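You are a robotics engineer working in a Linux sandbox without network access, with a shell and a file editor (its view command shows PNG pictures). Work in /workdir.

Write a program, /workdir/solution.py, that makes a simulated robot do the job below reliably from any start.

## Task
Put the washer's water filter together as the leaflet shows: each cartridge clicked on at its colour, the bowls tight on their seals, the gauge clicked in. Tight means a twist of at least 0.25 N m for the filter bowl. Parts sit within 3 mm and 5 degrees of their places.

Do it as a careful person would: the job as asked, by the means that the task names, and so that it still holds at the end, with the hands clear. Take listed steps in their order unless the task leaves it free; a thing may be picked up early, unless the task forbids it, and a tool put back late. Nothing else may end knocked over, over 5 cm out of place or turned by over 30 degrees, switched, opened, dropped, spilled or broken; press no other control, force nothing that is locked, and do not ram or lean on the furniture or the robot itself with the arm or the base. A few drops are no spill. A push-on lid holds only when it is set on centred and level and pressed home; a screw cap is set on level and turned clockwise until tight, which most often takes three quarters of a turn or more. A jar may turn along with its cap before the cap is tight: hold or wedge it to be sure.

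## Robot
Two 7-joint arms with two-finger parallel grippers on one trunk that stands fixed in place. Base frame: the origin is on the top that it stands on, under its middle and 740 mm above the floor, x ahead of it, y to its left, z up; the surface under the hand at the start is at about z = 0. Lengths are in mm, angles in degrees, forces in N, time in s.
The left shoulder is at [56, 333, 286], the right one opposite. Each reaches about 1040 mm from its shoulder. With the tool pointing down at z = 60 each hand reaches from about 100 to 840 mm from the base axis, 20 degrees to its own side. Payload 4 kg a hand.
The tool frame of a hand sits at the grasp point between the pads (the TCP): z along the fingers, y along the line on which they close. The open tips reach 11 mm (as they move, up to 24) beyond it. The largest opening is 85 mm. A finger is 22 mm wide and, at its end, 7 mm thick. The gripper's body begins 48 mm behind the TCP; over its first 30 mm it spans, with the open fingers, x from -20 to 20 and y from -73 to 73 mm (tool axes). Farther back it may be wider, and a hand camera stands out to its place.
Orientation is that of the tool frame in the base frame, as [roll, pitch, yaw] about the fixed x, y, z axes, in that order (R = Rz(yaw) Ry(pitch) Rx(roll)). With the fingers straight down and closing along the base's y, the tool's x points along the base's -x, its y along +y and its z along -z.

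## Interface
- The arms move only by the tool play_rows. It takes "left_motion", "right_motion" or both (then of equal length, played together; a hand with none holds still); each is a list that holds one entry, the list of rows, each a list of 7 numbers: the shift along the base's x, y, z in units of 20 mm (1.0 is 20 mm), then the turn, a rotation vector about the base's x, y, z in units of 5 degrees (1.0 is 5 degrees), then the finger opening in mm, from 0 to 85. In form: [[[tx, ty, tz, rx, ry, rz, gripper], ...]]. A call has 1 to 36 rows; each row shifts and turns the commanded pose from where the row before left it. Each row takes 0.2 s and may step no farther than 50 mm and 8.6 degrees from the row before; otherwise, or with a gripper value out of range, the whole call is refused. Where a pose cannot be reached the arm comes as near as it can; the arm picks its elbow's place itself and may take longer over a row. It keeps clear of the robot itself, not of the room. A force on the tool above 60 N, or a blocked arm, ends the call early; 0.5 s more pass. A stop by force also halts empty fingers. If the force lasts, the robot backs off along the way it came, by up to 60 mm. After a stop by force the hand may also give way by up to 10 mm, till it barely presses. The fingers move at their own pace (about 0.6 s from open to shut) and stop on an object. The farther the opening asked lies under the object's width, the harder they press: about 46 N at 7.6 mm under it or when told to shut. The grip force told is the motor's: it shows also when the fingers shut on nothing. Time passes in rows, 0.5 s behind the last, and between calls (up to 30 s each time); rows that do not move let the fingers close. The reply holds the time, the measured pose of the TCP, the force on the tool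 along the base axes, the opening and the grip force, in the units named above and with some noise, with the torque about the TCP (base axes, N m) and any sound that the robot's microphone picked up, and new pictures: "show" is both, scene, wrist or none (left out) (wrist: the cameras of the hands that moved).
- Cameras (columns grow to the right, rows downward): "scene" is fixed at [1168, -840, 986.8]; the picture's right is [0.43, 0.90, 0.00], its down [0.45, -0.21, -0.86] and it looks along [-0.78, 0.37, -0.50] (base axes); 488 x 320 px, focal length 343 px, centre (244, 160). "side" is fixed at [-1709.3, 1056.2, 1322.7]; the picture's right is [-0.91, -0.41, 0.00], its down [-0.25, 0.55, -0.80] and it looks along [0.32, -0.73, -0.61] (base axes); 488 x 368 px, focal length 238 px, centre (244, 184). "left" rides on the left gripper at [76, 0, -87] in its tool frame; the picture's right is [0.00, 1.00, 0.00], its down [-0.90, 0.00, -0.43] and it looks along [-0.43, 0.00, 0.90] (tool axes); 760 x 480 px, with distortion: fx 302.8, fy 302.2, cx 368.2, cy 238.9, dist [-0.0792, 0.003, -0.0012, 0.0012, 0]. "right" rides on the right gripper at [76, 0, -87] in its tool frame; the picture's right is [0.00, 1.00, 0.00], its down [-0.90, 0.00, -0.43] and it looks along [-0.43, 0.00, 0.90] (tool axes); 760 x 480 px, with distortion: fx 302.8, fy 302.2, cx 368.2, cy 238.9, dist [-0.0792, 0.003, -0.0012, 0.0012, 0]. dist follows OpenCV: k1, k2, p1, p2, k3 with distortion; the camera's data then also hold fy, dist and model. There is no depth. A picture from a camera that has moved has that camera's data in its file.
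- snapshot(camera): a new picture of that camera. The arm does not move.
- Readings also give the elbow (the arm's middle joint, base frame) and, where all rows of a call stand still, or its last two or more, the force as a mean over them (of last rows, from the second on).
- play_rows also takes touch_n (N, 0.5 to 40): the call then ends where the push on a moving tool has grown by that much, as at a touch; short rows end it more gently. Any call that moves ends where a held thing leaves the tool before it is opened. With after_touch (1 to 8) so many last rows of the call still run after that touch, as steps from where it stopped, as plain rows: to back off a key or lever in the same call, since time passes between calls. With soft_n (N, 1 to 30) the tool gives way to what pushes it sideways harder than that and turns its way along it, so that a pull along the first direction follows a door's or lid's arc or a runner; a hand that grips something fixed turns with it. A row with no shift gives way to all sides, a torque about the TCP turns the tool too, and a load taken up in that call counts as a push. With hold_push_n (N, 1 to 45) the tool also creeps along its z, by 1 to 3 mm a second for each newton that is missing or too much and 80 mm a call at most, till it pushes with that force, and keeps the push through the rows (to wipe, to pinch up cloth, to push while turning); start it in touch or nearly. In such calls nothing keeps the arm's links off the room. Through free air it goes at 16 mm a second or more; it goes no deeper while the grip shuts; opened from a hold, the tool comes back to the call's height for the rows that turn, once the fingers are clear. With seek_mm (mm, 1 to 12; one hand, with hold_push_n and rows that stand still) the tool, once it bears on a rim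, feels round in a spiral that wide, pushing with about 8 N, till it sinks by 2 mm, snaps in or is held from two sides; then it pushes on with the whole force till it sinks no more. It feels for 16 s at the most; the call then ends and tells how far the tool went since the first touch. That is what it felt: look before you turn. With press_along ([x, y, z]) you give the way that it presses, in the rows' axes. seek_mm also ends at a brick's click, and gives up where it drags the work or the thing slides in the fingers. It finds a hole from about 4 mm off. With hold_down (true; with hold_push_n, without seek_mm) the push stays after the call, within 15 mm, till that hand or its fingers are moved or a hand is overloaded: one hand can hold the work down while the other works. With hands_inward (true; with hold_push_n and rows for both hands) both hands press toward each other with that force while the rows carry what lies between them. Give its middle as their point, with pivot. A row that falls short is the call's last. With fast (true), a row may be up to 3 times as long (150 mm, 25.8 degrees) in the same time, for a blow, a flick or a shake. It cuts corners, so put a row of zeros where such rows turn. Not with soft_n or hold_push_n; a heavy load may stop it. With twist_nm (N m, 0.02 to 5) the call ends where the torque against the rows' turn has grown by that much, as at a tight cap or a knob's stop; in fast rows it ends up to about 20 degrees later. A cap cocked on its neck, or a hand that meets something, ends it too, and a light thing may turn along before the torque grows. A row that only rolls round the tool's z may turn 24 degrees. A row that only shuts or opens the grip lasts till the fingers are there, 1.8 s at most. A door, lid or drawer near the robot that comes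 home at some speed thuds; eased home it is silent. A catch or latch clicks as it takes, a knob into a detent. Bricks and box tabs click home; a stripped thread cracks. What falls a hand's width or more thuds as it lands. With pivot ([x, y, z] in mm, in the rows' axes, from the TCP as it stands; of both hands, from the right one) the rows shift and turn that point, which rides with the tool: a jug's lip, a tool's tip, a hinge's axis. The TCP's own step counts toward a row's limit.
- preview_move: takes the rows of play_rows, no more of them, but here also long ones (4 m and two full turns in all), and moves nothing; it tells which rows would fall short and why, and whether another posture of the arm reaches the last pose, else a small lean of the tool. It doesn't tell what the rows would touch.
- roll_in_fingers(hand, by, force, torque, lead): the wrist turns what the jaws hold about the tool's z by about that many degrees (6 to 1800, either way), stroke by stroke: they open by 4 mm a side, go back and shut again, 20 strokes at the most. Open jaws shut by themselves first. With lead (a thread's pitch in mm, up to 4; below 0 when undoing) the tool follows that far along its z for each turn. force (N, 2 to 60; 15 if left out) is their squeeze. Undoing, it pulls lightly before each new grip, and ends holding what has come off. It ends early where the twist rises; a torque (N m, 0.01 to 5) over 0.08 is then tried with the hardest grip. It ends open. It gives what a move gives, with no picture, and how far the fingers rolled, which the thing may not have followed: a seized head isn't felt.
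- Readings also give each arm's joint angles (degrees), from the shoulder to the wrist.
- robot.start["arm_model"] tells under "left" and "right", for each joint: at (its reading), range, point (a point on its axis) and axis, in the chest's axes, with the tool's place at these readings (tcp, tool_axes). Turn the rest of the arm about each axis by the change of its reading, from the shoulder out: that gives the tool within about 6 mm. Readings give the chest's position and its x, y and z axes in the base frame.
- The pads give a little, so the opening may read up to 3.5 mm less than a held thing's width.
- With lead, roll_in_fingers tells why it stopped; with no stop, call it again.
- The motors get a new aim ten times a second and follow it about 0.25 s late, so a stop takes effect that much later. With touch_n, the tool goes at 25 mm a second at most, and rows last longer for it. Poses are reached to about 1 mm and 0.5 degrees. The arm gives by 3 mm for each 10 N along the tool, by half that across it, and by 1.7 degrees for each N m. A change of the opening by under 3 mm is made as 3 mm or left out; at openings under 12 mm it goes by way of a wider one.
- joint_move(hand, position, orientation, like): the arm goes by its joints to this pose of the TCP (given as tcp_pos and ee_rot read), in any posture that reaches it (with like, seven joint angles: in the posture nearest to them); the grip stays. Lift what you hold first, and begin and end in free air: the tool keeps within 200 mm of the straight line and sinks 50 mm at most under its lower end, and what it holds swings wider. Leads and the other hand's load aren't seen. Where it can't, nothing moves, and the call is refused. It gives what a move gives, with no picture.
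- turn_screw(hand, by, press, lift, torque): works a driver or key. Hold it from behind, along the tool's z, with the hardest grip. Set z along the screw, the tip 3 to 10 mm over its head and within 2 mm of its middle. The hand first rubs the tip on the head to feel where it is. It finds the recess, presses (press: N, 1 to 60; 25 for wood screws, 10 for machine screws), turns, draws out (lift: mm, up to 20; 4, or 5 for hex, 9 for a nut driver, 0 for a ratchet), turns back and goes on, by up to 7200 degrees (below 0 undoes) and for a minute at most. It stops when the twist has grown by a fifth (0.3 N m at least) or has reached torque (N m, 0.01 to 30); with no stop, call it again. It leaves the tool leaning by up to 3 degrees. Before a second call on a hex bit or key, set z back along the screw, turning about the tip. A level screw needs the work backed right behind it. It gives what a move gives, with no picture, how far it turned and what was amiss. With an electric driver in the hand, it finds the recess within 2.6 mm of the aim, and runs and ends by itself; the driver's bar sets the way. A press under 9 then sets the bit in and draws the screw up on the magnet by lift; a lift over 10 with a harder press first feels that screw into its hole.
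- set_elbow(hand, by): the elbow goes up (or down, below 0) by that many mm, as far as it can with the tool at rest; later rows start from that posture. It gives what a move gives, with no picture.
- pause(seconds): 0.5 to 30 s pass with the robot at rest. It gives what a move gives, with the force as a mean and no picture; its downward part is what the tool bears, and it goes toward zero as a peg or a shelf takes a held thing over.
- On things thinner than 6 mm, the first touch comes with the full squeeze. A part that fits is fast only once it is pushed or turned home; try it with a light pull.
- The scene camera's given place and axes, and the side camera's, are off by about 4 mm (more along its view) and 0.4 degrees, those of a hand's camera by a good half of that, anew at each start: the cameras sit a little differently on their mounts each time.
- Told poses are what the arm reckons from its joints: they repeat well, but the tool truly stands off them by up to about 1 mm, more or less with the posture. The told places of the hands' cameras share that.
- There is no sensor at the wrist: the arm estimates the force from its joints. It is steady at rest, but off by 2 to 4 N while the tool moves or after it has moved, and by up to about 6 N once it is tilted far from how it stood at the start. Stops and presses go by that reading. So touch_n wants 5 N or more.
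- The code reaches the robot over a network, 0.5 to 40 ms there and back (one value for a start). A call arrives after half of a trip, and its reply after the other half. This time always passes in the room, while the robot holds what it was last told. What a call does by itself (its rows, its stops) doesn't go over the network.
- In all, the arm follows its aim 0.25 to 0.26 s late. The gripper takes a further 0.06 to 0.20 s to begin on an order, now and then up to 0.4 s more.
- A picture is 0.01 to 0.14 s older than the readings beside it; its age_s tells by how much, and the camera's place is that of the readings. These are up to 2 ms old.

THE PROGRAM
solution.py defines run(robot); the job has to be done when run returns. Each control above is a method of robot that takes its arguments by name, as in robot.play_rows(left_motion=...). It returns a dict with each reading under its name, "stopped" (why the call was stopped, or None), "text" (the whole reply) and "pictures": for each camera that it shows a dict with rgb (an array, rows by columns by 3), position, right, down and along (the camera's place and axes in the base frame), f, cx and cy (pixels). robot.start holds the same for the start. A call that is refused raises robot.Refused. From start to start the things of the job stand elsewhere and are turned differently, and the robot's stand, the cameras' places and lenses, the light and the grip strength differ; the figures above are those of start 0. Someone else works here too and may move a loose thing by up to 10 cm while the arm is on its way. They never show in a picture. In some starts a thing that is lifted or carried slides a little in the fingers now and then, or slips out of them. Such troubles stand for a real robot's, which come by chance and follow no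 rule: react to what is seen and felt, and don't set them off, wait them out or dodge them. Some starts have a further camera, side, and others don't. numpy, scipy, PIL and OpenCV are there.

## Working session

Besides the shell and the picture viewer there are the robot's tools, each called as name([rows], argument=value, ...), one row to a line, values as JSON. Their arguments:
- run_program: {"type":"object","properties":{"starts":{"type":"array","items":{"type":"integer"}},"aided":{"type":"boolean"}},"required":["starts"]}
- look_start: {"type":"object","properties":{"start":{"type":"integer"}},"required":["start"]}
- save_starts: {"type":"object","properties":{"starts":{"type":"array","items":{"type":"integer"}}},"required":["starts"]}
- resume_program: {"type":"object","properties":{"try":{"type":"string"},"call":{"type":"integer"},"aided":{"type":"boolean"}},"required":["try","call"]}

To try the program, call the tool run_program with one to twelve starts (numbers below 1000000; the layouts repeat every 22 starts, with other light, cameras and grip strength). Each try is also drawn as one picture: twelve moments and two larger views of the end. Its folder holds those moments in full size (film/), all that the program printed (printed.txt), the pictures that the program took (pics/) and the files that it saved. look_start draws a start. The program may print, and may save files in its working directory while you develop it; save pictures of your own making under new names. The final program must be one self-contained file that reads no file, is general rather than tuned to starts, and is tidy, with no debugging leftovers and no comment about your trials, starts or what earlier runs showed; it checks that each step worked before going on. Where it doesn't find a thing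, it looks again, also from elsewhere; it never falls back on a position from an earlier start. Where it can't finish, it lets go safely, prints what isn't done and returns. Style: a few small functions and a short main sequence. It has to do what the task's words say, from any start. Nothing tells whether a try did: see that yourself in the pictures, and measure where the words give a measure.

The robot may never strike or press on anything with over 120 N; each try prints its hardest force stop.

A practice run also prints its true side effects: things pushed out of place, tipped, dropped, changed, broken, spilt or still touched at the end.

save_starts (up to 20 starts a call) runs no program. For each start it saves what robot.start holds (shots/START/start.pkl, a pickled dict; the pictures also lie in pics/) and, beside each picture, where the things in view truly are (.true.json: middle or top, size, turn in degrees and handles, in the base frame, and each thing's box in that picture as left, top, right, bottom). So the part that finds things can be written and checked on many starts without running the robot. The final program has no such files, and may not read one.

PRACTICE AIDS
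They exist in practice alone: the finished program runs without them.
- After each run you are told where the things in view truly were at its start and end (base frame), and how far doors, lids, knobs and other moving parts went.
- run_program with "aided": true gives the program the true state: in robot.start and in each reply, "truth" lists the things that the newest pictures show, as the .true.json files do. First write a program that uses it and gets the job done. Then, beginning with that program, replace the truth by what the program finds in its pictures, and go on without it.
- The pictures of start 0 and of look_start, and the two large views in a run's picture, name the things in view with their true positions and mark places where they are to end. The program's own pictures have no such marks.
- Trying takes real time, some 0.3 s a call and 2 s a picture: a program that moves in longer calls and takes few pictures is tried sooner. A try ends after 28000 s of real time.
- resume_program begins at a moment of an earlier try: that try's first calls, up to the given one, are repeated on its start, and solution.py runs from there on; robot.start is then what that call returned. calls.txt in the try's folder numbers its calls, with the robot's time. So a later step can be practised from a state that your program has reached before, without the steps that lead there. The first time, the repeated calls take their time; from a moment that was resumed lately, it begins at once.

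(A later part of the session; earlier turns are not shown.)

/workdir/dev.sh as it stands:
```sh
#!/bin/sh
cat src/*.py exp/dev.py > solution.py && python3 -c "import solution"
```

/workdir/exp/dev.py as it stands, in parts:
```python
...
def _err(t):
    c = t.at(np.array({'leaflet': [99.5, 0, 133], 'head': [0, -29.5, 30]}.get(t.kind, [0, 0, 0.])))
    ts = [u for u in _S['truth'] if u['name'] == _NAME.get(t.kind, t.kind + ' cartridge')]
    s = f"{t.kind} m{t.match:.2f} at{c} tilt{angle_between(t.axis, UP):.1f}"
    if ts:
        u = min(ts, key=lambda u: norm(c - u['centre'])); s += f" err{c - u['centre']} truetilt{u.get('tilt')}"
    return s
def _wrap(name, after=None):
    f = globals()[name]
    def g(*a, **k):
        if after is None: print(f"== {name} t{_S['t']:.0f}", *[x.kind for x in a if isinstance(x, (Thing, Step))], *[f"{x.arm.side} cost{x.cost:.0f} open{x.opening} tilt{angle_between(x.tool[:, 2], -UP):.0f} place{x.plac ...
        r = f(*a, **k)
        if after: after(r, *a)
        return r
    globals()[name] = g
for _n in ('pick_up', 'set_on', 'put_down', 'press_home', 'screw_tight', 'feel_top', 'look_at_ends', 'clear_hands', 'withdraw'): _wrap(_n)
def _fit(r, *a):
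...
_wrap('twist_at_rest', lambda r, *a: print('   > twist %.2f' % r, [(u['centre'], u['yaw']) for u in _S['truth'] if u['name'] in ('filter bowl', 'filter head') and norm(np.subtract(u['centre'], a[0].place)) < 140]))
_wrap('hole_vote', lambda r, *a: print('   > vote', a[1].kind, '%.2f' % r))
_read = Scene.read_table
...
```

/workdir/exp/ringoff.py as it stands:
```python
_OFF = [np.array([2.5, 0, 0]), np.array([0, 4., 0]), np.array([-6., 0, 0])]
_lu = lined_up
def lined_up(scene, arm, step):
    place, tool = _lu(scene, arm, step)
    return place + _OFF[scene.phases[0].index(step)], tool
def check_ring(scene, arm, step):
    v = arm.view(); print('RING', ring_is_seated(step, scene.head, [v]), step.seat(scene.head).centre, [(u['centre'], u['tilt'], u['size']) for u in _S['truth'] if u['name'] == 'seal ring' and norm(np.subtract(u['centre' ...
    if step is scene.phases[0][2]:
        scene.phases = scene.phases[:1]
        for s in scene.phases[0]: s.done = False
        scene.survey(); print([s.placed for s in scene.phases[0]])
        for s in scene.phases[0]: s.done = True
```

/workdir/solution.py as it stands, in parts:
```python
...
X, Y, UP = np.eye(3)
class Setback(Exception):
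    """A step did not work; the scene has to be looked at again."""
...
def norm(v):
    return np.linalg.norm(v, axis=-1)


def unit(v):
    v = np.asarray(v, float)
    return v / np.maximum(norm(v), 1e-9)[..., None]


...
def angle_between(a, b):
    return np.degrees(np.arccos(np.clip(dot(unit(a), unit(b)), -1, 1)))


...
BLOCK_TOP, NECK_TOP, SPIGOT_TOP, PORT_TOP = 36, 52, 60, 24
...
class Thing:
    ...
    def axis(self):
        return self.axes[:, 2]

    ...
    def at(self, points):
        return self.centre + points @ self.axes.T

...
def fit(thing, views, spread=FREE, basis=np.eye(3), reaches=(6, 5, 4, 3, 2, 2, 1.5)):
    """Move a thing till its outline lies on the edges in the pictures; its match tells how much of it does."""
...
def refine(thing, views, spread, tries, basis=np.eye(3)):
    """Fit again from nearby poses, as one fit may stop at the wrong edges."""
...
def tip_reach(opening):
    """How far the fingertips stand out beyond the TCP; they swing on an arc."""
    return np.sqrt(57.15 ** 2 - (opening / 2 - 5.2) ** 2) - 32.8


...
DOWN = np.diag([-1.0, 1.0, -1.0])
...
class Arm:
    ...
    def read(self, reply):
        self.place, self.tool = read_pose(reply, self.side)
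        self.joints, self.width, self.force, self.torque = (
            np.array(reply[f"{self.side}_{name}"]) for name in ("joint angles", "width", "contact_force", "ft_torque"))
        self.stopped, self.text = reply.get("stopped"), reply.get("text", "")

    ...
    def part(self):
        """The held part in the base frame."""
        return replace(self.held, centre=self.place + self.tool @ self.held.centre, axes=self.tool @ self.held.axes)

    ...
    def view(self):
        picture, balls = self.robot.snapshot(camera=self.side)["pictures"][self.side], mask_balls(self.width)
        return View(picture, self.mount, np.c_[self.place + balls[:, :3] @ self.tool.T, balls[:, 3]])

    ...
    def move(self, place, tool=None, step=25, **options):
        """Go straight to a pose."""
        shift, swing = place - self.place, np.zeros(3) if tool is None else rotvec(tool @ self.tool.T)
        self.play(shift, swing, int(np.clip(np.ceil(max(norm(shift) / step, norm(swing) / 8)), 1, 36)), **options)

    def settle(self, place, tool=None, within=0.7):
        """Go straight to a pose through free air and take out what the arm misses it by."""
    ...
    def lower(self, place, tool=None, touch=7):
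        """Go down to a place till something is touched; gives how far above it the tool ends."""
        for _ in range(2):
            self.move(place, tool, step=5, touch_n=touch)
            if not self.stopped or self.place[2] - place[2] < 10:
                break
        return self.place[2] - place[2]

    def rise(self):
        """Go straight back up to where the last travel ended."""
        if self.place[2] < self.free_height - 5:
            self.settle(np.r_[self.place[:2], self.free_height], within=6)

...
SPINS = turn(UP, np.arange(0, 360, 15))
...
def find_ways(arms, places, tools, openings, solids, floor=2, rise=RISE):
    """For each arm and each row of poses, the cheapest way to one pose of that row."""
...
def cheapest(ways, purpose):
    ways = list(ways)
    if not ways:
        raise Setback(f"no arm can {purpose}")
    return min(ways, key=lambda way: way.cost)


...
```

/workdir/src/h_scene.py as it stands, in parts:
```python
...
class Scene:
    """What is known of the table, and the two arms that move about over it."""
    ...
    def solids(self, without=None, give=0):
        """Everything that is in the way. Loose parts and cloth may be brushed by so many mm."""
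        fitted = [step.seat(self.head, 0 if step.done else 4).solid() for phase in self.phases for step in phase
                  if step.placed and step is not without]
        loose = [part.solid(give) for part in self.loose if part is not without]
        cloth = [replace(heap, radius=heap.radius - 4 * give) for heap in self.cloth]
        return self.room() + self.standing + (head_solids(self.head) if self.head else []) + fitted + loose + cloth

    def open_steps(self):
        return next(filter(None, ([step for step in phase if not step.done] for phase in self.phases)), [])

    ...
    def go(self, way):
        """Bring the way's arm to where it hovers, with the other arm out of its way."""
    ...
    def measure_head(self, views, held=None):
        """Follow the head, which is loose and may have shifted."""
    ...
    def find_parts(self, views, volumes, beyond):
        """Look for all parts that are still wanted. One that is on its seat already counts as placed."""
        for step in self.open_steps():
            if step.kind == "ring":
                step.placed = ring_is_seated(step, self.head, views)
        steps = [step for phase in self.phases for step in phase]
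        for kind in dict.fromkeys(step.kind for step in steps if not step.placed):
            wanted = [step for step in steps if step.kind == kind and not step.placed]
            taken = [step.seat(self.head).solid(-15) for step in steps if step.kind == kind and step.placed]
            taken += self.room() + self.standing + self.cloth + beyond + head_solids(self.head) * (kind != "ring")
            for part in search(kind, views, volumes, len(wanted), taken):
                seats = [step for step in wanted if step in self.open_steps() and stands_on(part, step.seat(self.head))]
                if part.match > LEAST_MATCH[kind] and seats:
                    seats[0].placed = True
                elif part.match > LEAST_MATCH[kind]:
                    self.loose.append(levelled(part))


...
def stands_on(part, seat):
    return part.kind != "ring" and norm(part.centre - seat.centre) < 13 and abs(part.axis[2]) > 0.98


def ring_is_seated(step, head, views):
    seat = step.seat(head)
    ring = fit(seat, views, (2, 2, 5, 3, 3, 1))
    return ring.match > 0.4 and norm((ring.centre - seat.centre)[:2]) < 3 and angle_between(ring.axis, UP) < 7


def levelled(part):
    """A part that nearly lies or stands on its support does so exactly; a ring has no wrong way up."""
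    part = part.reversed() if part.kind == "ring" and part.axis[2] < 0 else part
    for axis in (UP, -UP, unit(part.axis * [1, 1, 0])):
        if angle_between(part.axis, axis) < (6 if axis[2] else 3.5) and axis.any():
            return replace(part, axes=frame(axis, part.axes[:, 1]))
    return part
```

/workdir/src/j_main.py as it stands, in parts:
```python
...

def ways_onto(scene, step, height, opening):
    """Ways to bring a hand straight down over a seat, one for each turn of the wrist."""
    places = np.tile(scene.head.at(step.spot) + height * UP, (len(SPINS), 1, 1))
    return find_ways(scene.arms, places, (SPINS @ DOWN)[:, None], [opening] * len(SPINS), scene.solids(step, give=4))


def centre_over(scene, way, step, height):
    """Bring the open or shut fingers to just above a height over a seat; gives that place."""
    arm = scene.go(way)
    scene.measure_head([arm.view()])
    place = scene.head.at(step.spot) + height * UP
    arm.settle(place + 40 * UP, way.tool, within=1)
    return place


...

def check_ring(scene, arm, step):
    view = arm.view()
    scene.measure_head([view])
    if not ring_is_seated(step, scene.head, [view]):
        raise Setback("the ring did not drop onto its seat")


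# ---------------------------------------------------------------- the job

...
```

run_program(starts=[22], aided=true)

```text
start 22: the program ran to its end; ended at 392 s after 157 calls; force stops 0; side effects: none; picture: runs/019_start22/film.png
truly, at the start (base frame, mm): filter head middle [197.0, -90.0, 30.0], turned -55.0 degrees; seal ring middle [254.0, 263.0, 19.0], turned -91.0 degrees; seal ring middle [253.0, 191.0, 19.0], turned -91.0 degrees; seal ring middle [253.0, 119.0, 19.0], turned -91.0 degrees; sediment cartridge middle [377.0, 186.0, 24.0], turned 144.0 degrees; filter bowl middle [302.0, -308.0, 35.0], turned 163.0 degrees; carbon cartridge middle [395.0, 331.0, 16.0], turned 86.0 degrees; filter bowl middle [314.0, -429.0, 35.0], turned 26.0 degrees; resin cartridge middle [343.0, 122.0, 47.0], turned -91.0 degrees; filter bowl middle [228.0, -399.0, 35.0], turned -113.0 degrees; pressure gauge middle [210.0, -285.0, 25.0], turned 88.0 degrees; filter leaflet middle [562.0, 5.0, 133.0], turned -92.0 degrees; seal board middle [298.0, 191.0, 9.0], turned -91.0 degrees; bowl board middle [280.0, -370.0, 11.0], turned -89.0 degrees; blue shorts middle [539.0, -449.0, 33.0], its own corners (two of the hem, then the upper outer ends) [[493.0, -439.0, 1.0], [502.0, -569.0, 1.0], [607.0, -567.0, 6.0], [632.0, -419.0, 2.0]], the middle of its top edge [559.0, -525.0, 1.0], 18% lying open
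truly, at the end (base frame, mm): filter head middle [197.0, -90.0, 30.0], turned -55.0 degrees; seal ring middle [271.0, -142.0, 38.0], turned -13.0 degrees; seal ring middle [221.0, -74.0, 38.0], turned -34.0 degrees; seal ring middle [171.0, -3.0, 38.0], turned 10.0 degrees; sediment cartridge middle [377.0, 186.0, 24.0], turned 144.0 degrees; filter bowl middle [302.0, -308.0, 35.0], turned 163.0 degrees; carbon cartridge middle [395.0, 331.0, 16.0], turned 86.0 degrees; filter bowl middle [314.0, -429.0, 35.0], turned 26.0 degrees; resin cartridge middle [343.0, 122.0, 47.0], turned -91.0 degrees; filter bowl middle [228.0, -399.0, 35.0], turned -113.0 degrees; pressure gauge middle [210.0, -285.0, 25.0], turned 88.0 degrees; blue shorts middle [539.0, -449.0, 33.0], its own corners (two of the hem, then the upper outer ends) [[493.0, -439.0, 1.0], [502.0, -569.0, 1.0], [607.0, -567.0, 6.0], [632.0, -419.0, 2.0]], the middle of its top edge [559.0, -525.0, 1.0], 18% lying open; bowl board middle [280.0, -370.0, 11.0], turned -89.0 degrees; iron heat dial middle [145.0, 734.0, 218.0], turned to 0.0 degrees (shut 0.0, open 270.0); iron middle [140.0, 720.0, 215.0], turned 70.0 degrees; seal board middle [298.0, 191.0, 9.0], turned -91.0 degrees
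truly, parts that move: iron heat dial turns from 0 (shut) to 270 (open) degrees: 0 at the start, 0 to 0 on the way, 0 at the end
w85.2/0.1 q[139, 9, 94, 117, -10, 64, 138] dq4 
  #133 snap left
  #134 jm l t322 p[353.7, 55.0, 280.1] F[-0.6, -0.9, 0.5] Tz0.11 w85.2/0.2 q[94, 28, 78, 96, -28, 79, -10] dq2 
  #135 snap left
  #136 jm l t326 p[320.6, 183.1, 250.5] F[-0.8, -0.5, -0.1] Tz0.08 w85.2/0.1 q[98, 39, 111, 116, -36, 82, 52] dq2 
  #137 snap left
  #138 jm l t328 p[378.0, 368.0, 249.8] F[0.2, -0.9, -0.1] Tz0.24 w85.2/0.0 q[59, 39, 106, 114, -37, 81, 83] dq3 
  #139 snap left
  #140 jm l t338 p[413.0, 491.9, 210.2] F[-0.3, 0.3, 1.4] Tz0.0 w85.2/0.0 q[27, 58, 106, 107, -55, 94, -94] dq1 
  #141 rows[0.0, 0.0, 0.0]r0o85 r t340 p[400.2, -398.9, 289.9] F[0.4, -1.6, 1.6] Tz-0.23 w84.9/0.0  
  #142 jm r t344 p[363.7, -476.2, 272.5] F[0.6, -1.9, 2.0] Tz-0.2 w84.9/0.0 q[10, 9, 43, 105, -7, 71, -64] dq0 
  #143 jm r t349 p[315.8, -536.3, 279.8] F[0.3, 0.2, 0.4] Tz0.1 w84.9/0.2 q[29, 12, 81, 108, -12, 70, -142] dq0 
  #144 snap right
  #145 jm r t364 p[278.6, -288.2, 279.8] F[1.3, -2.5, 3.2] Tz-0.1 w84.9/0.1 q[71, -17, 46, 122, 13, 72, 149] dq0 
  #146 snap right
  #147 jm r t366 p[315.2, -199.5, 300.9] F[0.8, -1.6, 0.2] Tz-0.05 w84.9/0.2 q[54, -4, 21, 112, 6, 70, 143] dq2 
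  #148 jm r t368 p[327.7, -93.7, 279.8] F[-1.4, -2.7, 0.1] Tz-0.25 w84.9/0.0 q[40, 9, -2, 102, 1, 69, 135] dq2 
  #149 snap right
  #150 jm r t375 p[412.8, -164.0, 280.0] F[-0.2, -2.9, 2.1] Tz-0.06 w84.9/0.0 q[26, 13, 1, 97, 0, 70, 0] dq0 
  #151 snap right
  #152 jm r t378 p[352.0, -290.3, 280.1] F[0.8, -1.1, -1.2] Tz-0.08 w84.9/0.0 q[13, 0, 6, 112, 0, 68, -36] dq5 
  #153 snap right
  #154 jm r t380 p[391.9, -402.1, 282.1] F[1.3, -1.4, 1.0] Tz0.02 w84.9/0.1 q[-9, 6, 4, 105, 0, 69, -5] dq1 
  #155 jm r t382 p[383.9, -534.7, 279.4] F[-0.5, -2.7, -0.9] Tz-0.08 w84.9/0.1 q[-32, 12, 1, 98, 0, 70, 25] dq0 
  #156 snap right
   > ring_is_seated ring m0.61 at[171.6  -3.3  38.3] tilt2.6 err[ 0.6 -0.3  0.3] truetilt0 moved [-0.6  0.2  0.3]
   > ring_is_seated ring m0.64 at[220.8 -73.9  38.1] tilt3.0 err[-0.2  0.1  0.1] truetilt0 moved [-0.6 -1.   0.1]
   > ring_is_seated ring m0.61 at[ 270.9 -142.6   37.8] tilt0.5 err[-0.1 -0.6 -0.2] truetilt0 moved [ 0.6 -0.2 -0.2]
== survey 9s [np.float64(-680.0), np.float64(516.0)] 
   > head m0.89 at[197.2 -90.   30. ] tilt0.0 err[ 0.2  0.  -0. ] truetilt0
[np.True_, np.True_, np.True_]
== withdraw t382
== clear_hands t382
== clear_hands t382
  #157 jm r t392 p[400.6, -478.8, 290.1] F[-0.8, -0.9, 1.3] Tz-0.06 w84.9/0.0 q[-26, 10, -3, 98, 1, 72, 23] dq2 
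The filter is assembled.
END t 391.8
```

```bash
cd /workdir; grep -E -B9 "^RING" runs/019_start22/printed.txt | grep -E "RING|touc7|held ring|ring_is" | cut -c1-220
```

```text
  #60 rows[0.0, 0.8, -14.2]r0o0 touc7 r t180 p[187.8, 16.8, 78.0] F[0.2, -1.8, -0.8] Tz0.07 w5.9/45.3  
   > ring_is_seated ring m0.73 at[171.3  -3.2  42.8] tilt2.0 err[ 0.3 -0.2  4.8] truetilt0 moved [-1.4  0.   4.8]
RING True [172.6  -3.2  38. ] [([171.0, -3.0, 38.0], 0, [55.0, 55.0, 4.0])]
  #89 rows[0.1, -0.2, -14.2]r0o0 touc7 r t226 p[234.5, -48.7, 77.4] F[1.0, -2.5, -0.5] Tz0.05 w5.9/45.0  
   > ring_is_seated ring m0.98 at[222.8 -71.9  43.9] tilt4.4 err[ 0.8 -0.9 -3.1] truetilt19 moved [1.1 0.9 5.9]
RING True [221.7 -72.9  38. ] [([222.0, -71.0, 47.0], 19, [55.0, 55.0, 4.0])]
   > held ring m1.00 at[ 264.3 -142.7   72.6] tilt1.5 err[0.3 1.3 1.6] truetilt0 in tool [  0.6 -22.9  21. ] [-0.02, -0.0, -1.0]
  #113 rows[-0.0, 0.4, -15.5]r0o0 touc7 r t263 p[285.0, -130.1, 77.4] F[0.5, -2.6, 0.3] Tz0.16 w5.6/44.8  
   > ring_is_seated ring m0.77 at[ 270.4 -141.8   43.7] tilt2.0 err[-0.6  0.2  5.7] truetilt0 moved [-0.3  0.7  5.7]
RING True [ 270.7 -142.4   38. ] [([271.0, -142.0, 38.0], 0, [55.0, 55.0, 4.0])]
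```

```bash
cd /workdir && python3 - <<'E'
def sub(p,a,b):
    s=open(p).read(); assert s.count(a)==1,(p,a,s.count(a)); open(p,'w').write(s.replace(a,b))
p='src/h_scene.py'; s=open(p).read()
a=s.index('def ring_is_seated('); b=s.index('def levelled(')
s=s[:a]+s[b:]; open(p,'w').write(s)
sub(p,'''        for step in self.open_steps():
            if step.kind == "ring":
                step.placed = ring_is_seated(step, self.head, views)
''','')
sub(p,'''    return part.kind != "ring" and norm(part.centre - seat.centre) < 13 and abs(part.axis[2]) > 0.98
''','''    if part.kind == "ring":
        return norm(part.centre - seat.centre) < 22
    return norm(part.centre - seat.centre) < 13 and abs(part.axis[2]) > 0.98
''')
p='src/j_main.py'; s=open(p).read()
a=s.index('def check_ring('); b=s.index('# ---------------------------------------------------------------- the job')
s=s[:a]+'''def look_at_ring(scene, step):
    """Where a ring has come to lie, by two pictures from different sides."""
    ways = ways_onto(scene, step, SPIGOT_TOP + 30, 14).values()
    first = cheapest(ways, "look at the ring")
    second = cheapest((way for way in ways if angle_between(way.tool[:, 0], first.tool[:, 0]) > 85), "look at the ring")
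    views, spread = [scene.go(way).view() for way in (first, second)], np.array([4, 4, 6, 10, 10, 1e-3])
    scene.measure_head(views)
    return refine(fit(step.seat(scene.head, 4), views, spread), views, spread, 8)


def nudge_ring(scene, step, ring):
    """Push the low side of a ring that hangs on its neck towards the neck, so that the high side slips off."""
    out = unit(ring.axis * (X + Y))
    place = (ring.centre + 44 * out) * (X + Y) + (BLOCK_TOP + 1.5 + tip_reach(0)) * UP
    way = cheapest(ways_down(scene, place, 0, step).values(), "nudge the ring")
    arm = scene.go(way)
    arm.settle(place + 15 * UP, way.tool)
    if arm.lower(place, touch=5) < 3:
        arm.move(place - 16 * out, step=1, touch_n=5)
        arm.move(arm.place + 4 * out)
    arm.rise()


def seat_ring(scene, step):
    for _ in range(4):
        ring, seat = look_at_ring(scene, step), step.seat(scene.head)
        step.placed = ring.match > 0.4 and stands_on(ring, seat)
        if not step.placed:
            break
        if norm(ring.centre - seat.centre) < 3.5 and angle_between(ring.axis, UP) < 8:
            return
        nudge_ring(scene, step, ring)
    raise Setback("the ring is not on its seat")


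'''+s[b:]
a=s.index('def ways_onto('); b=s.index('def centre_over(')
s=s[:a]+'''def ways_down(scene, place, opening, step):
    """Ways to bring an upright hand down to a place at a step's seat, one for each turn of the wrist."""
    places = np.tile(place, (len(SPINS), 1, 1))
    return find_ways(scene.arms, places, (SPINS @ DOWN)[:, None], [opening] * len(SPINS), scene.solids(step, give=4))


def ways_onto(scene, step, height, opening):
    return ways_down(scene, scene.head.at(step.spot) + height * UP, opening, step)


'''+s[b:]
open(p,'w').write(s)
sub(p,'''        if step.kind == "ring":
            check_ring(scene, way.arm, step)
    if step.kind != "ring":
        (screw_tight if step.kind == "bowl" else press_home)(scene, step)
''','''    {"ring": seat_ring, "bowl": screw_tight}.get(step.kind, press_home)(scene, step)
''')
sub('exp/dev.py',"'feel_top', 'look_at_ends',","'feel_top', 'nudge_ring', 'look_at_ends',")
sub('exp/dev.py',"_wrap('hole_vote'","_wrap('look_at_ring', lambda r, sc, st: print('   > ring', _err(r), 'off', r.centre - st.seat(sc.head).centre))\n_wrap('hole_vote'")
E
cat > exp/ringoff.py <<'E'
_OFF = [np.array([4.5, 0, 0]), np.array([0, 5., 0]), np.array([0, -8., 0])]
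_lu = lined_up
def lined_up(scene, arm, step):
    place, tool = _lu(scene, arm, step)
    return place + _OFF[scene.phases[0].index(step)], tool
_rt = Scene.read_table
def _rt2(s, v): _rt(s, v); s.phases = s.phases[:1]
Scene.read_table = _rt2
E
cat src/*.py exp/dev.py exp/ringoff.py > solution.py; python3 -c "import solution"
```

```text
(no output)
```

run_program(starts=[22], aided=true)

```text
start 22: the program ran to its end; ended at 2904 s after 1201 calls; force stops 0; side effects: none; picture: runs/020_start22/film.png
truly, at the start (base frame, mm): filter head middle [197.0, -90.0, 30.0], turned -55.0 degrees; seal ring middle [254.0, 263.0, 19.0], turned -91.0 degrees; seal ring middle [253.0, 191.0, 19.0], turned -91.0 degrees; seal ring middle [253.0, 119.0, 19.0], turned -91.0 degrees; sediment cartridge middle [377.0, 186.0, 24.0], turned 144.0 degrees; filter bowl middle [302.0, -308.0, 35.0], turned 163.0 degrees; carbon cartridge middle [395.0, 331.0, 16.0], turned 86.0 degrees; filter bowl middle [314.0, -429.0, 35.0], turned 26.0 degrees; resin cartridge middle [343.0, 122.0, 47.0], turned -91.0 degrees; filter bowl middle [228.0, -399.0, 35.0], turned -113.0 degrees; pressure gauge middle [210.0, -285.0, 25.0], turned 88.0 degrees; filter leaflet middle [562.0, 5.0, 133.0], turned -92.0 degrees; seal board middle [298.0, 191.0, 9.0], turned -91.0 degrees; bowl board middle [280.0, -370.0, 11.0], turned -89.0 degrees; blue shorts middle [539.0, -449.0, 33.0], its own corners (two of the hem, then the upper outer ends) [[493.0, -439.0, 1.0], [502.0, -569.0, 1.0], [607.0, -567.0, 6.0], [632.0, -419.0, 2.0]], the middle of its top edge [559.0, -525.0, 1.0], 18% lying open
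truly, at the end (base frame, mm): filter head middle [196.0, -92.0, 30.0], turned -54.0 degrees; seal ring middle [254.0, 263.0, 19.0], turned -91.0 degrees; seal ring middle [253.0, 191.0, 19.0], turned -91.0 degrees; sediment cartridge middle [377.0, 186.0, 24.0], turned 144.0 degrees; filter bowl middle [302.0, -308.0, 35.0], turned 163.0 degrees; carbon cartridge middle [395.0, 331.0, 16.0], turned 86.0 degrees; filter bowl middle [314.0, -429.0, 35.0], turned 26.0 degrees; resin cartridge middle [343.0, 122.0, 47.0], turned -91.0 degrees; filter bowl middle [228.0, -399.0, 35.0], turned -113.0 degrees; pressure gauge middle [210.0, -285.0, 25.0], turned 88.0 degrees; blue shorts middle [539.0, -449.0, 33.0], its own corners (two of the hem, then the upper outer ends) [[493.0, -439.0, 1.0], [502.0, -569.0, 1.0], [607.0, -567.0, 6.0], [632.0, -419.0, 2.0]], the middle of its top edge [559.0, -525.0, 1.0], 18% lying open; bowl board middle [280.0, -370.0, 11.0], turned -89.0 degrees; iron heat dial middle [145.0, 734.0, 218.0], turned to 0.0 degrees (shut 0.0, open 270.0); iron middle [140.0, 720.0, 215.0], turned 70.0 degrees; seal board middle [298.0, 191.0, 9.0], turned -91.0 degrees; filter leaflet middle [562.0, 5.0, 133.0], turned -92.0 degrees
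truly, parts that move: iron heat dial turns from 0 (shut) to 270 (open) degrees: 0 at the start, 0 to 0 on the way, 0 at the end
, -0.9] Tz-0.03 w0.0/37.6 q[69, 20, 0, 110, 0, 50, -113] dq0 
  #1182 rows[0.0, 0.0, -94.5]r0o0 touc12 r t2871 p[198.5, 27.9, 77.0] F[1.0, -2.5, 1.4] Tz0.15 w0.0/37.7  
  #1183 rows[-0.1, 0.1, -15.4]r0o0 touc5 r t2872 p[198.5, 28.1, 61.3] F[0.0, -3.5, 1.7] Tz0.07 w0.0/37.6  
  #1184 rows[-10.2, -12.4, 0.3]r0o0 touc5 r t2875 p[192.6, 21.4, 62.1] F[1.6, -1.6, 0.9] Tz0.06 w0.0/37.2   the force on the tool changed by as much as was asked; the 
  #1185 rows[2.5, 3.1, 0.0]r0o0 r t2876 p[195.5, 24.3, 62.0] F[0.8, -2.8, -0.9] Tz0.12 w0.0/37.8  
  #1186 rows[0.0, 0.0, 109.1]r0o0 r t2878 p[194.8, 24.4, 171.8] F[0.7, -1.9, -0.7] Tz0.0 w0.0/37.2  
  #1187 rows[0.0, 0.0, 0.0]r0o14 r t2879 p[194.8, 24.5, 171.5] F[0.8, -2.3, -0.5] Tz0.03 w13.9/0.0  
  #1188 jm r t2880 p[169.3, -5.5, 200.1] F[1.4, -3.1, 1.4] Tz-0.08 w13.9/0.0 q[72, 12, 1, 114, 0, 53, -116] dq1 
  #1189 snap right
  #1190 jm r t2885 p[170.3, -5.4, 199.9] F[0.4, -2.0, 2.6] Tz0.06 w13.9/0.1 q[68, 12, -4, 114, 1, 53, -27] dq3 
  #1191 snap right
   > measure_head head m0.96 at[196.3 -91.3  30. ] tilt0.0 err[ 0.3  0.7 -0. ] truetilt0 moved [ 0.1  0.  -0. ]
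   > ring ring m0.82 at[171.   -6.3  43.6] tilt8.0 err[1.  0.7 5.6] truetilt0 off [ 0.9 -1.1  5.6]
== nudge_ring t2885 ring ring
  #1192 rows[0.0, 0.0, 0.0]r0o0 r t2887 p[170.3, -5.4, 199.9] F[0.3, -2.0, 2.7] Tz0.05 w0.0/38.1  
  #1193 jm r t2889 p[214.9, -9.4, 171.6] F[0.4, -4.6, 1.1] Tz-0.01 w0.0/38.4 q[64, 17, 0, 115, 0, 49, -64] dq0 
  #1194 rows[-0.0, -0.0, -95.0]r0o0 touc12 r t2894 p[214.2, -9.5, 77.0] F[0.4, -2.1, 0.4] Tz-0.03 w0.0/37.6  
  #1195 rows[0.7, 0.1, -0.4]r0o0 r t2894 p[215.7, -9.3, 76.8] F[0.6, -2.2, 0.3] Tz0.09 w0.0/37.6  
  #1196 rows[-0.8, -0.1, -0.2]r0o0 r t2895 p[215.0, -9.7, 75.5] F[0.6, -2.1, 1.0] Tz0.04 w0.0/37.9  
  #1197 rows[-0.1, 0.3, -13.9]r0o0 touc5 r t2896 p[214.7, -9.2, 62.6] F[1.0, -2.7, 0.5] Tz0.11 w0.0/38.1  
  #1198 rows[-15.8, 0.9, -1.0]r0o0 touc5 r t2899 p[207.5, -8.2, 61.8] F[0.9, -1.9, 0.6] Tz0.09 w0.0/37.1   the force on the tool changed by as much as was asked; the 
  #1199 rows[4.0, -0.3, 0.0]r0o0 r t2900 p[211.2, -8.7, 61.6] F[0.3, -1.9, -0.6] Tz-0.05 w0.0/37.7  
  #1200 rows[0.0, 0.0, 110.0]r0o0 r t2901 p[211.2, -9.4, 171.6] F[1.1, -1.3, -1.2] Tz-0.07 w0.0/38.0  
Setback: the ring is not on its seat
== withdraw t2901
== clear_hands t2901
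== clear_hands t2901
  #1201 jm r t2904 p[488.7, -399.8, 216.1] F[0.7, -3.8, 0.1] Tz0.07 w0.0/38.0 q[20, 25, 42, 98, -19, 64, -62] dq1 
Not done: ring, ring, ring
END t 2903.8
```

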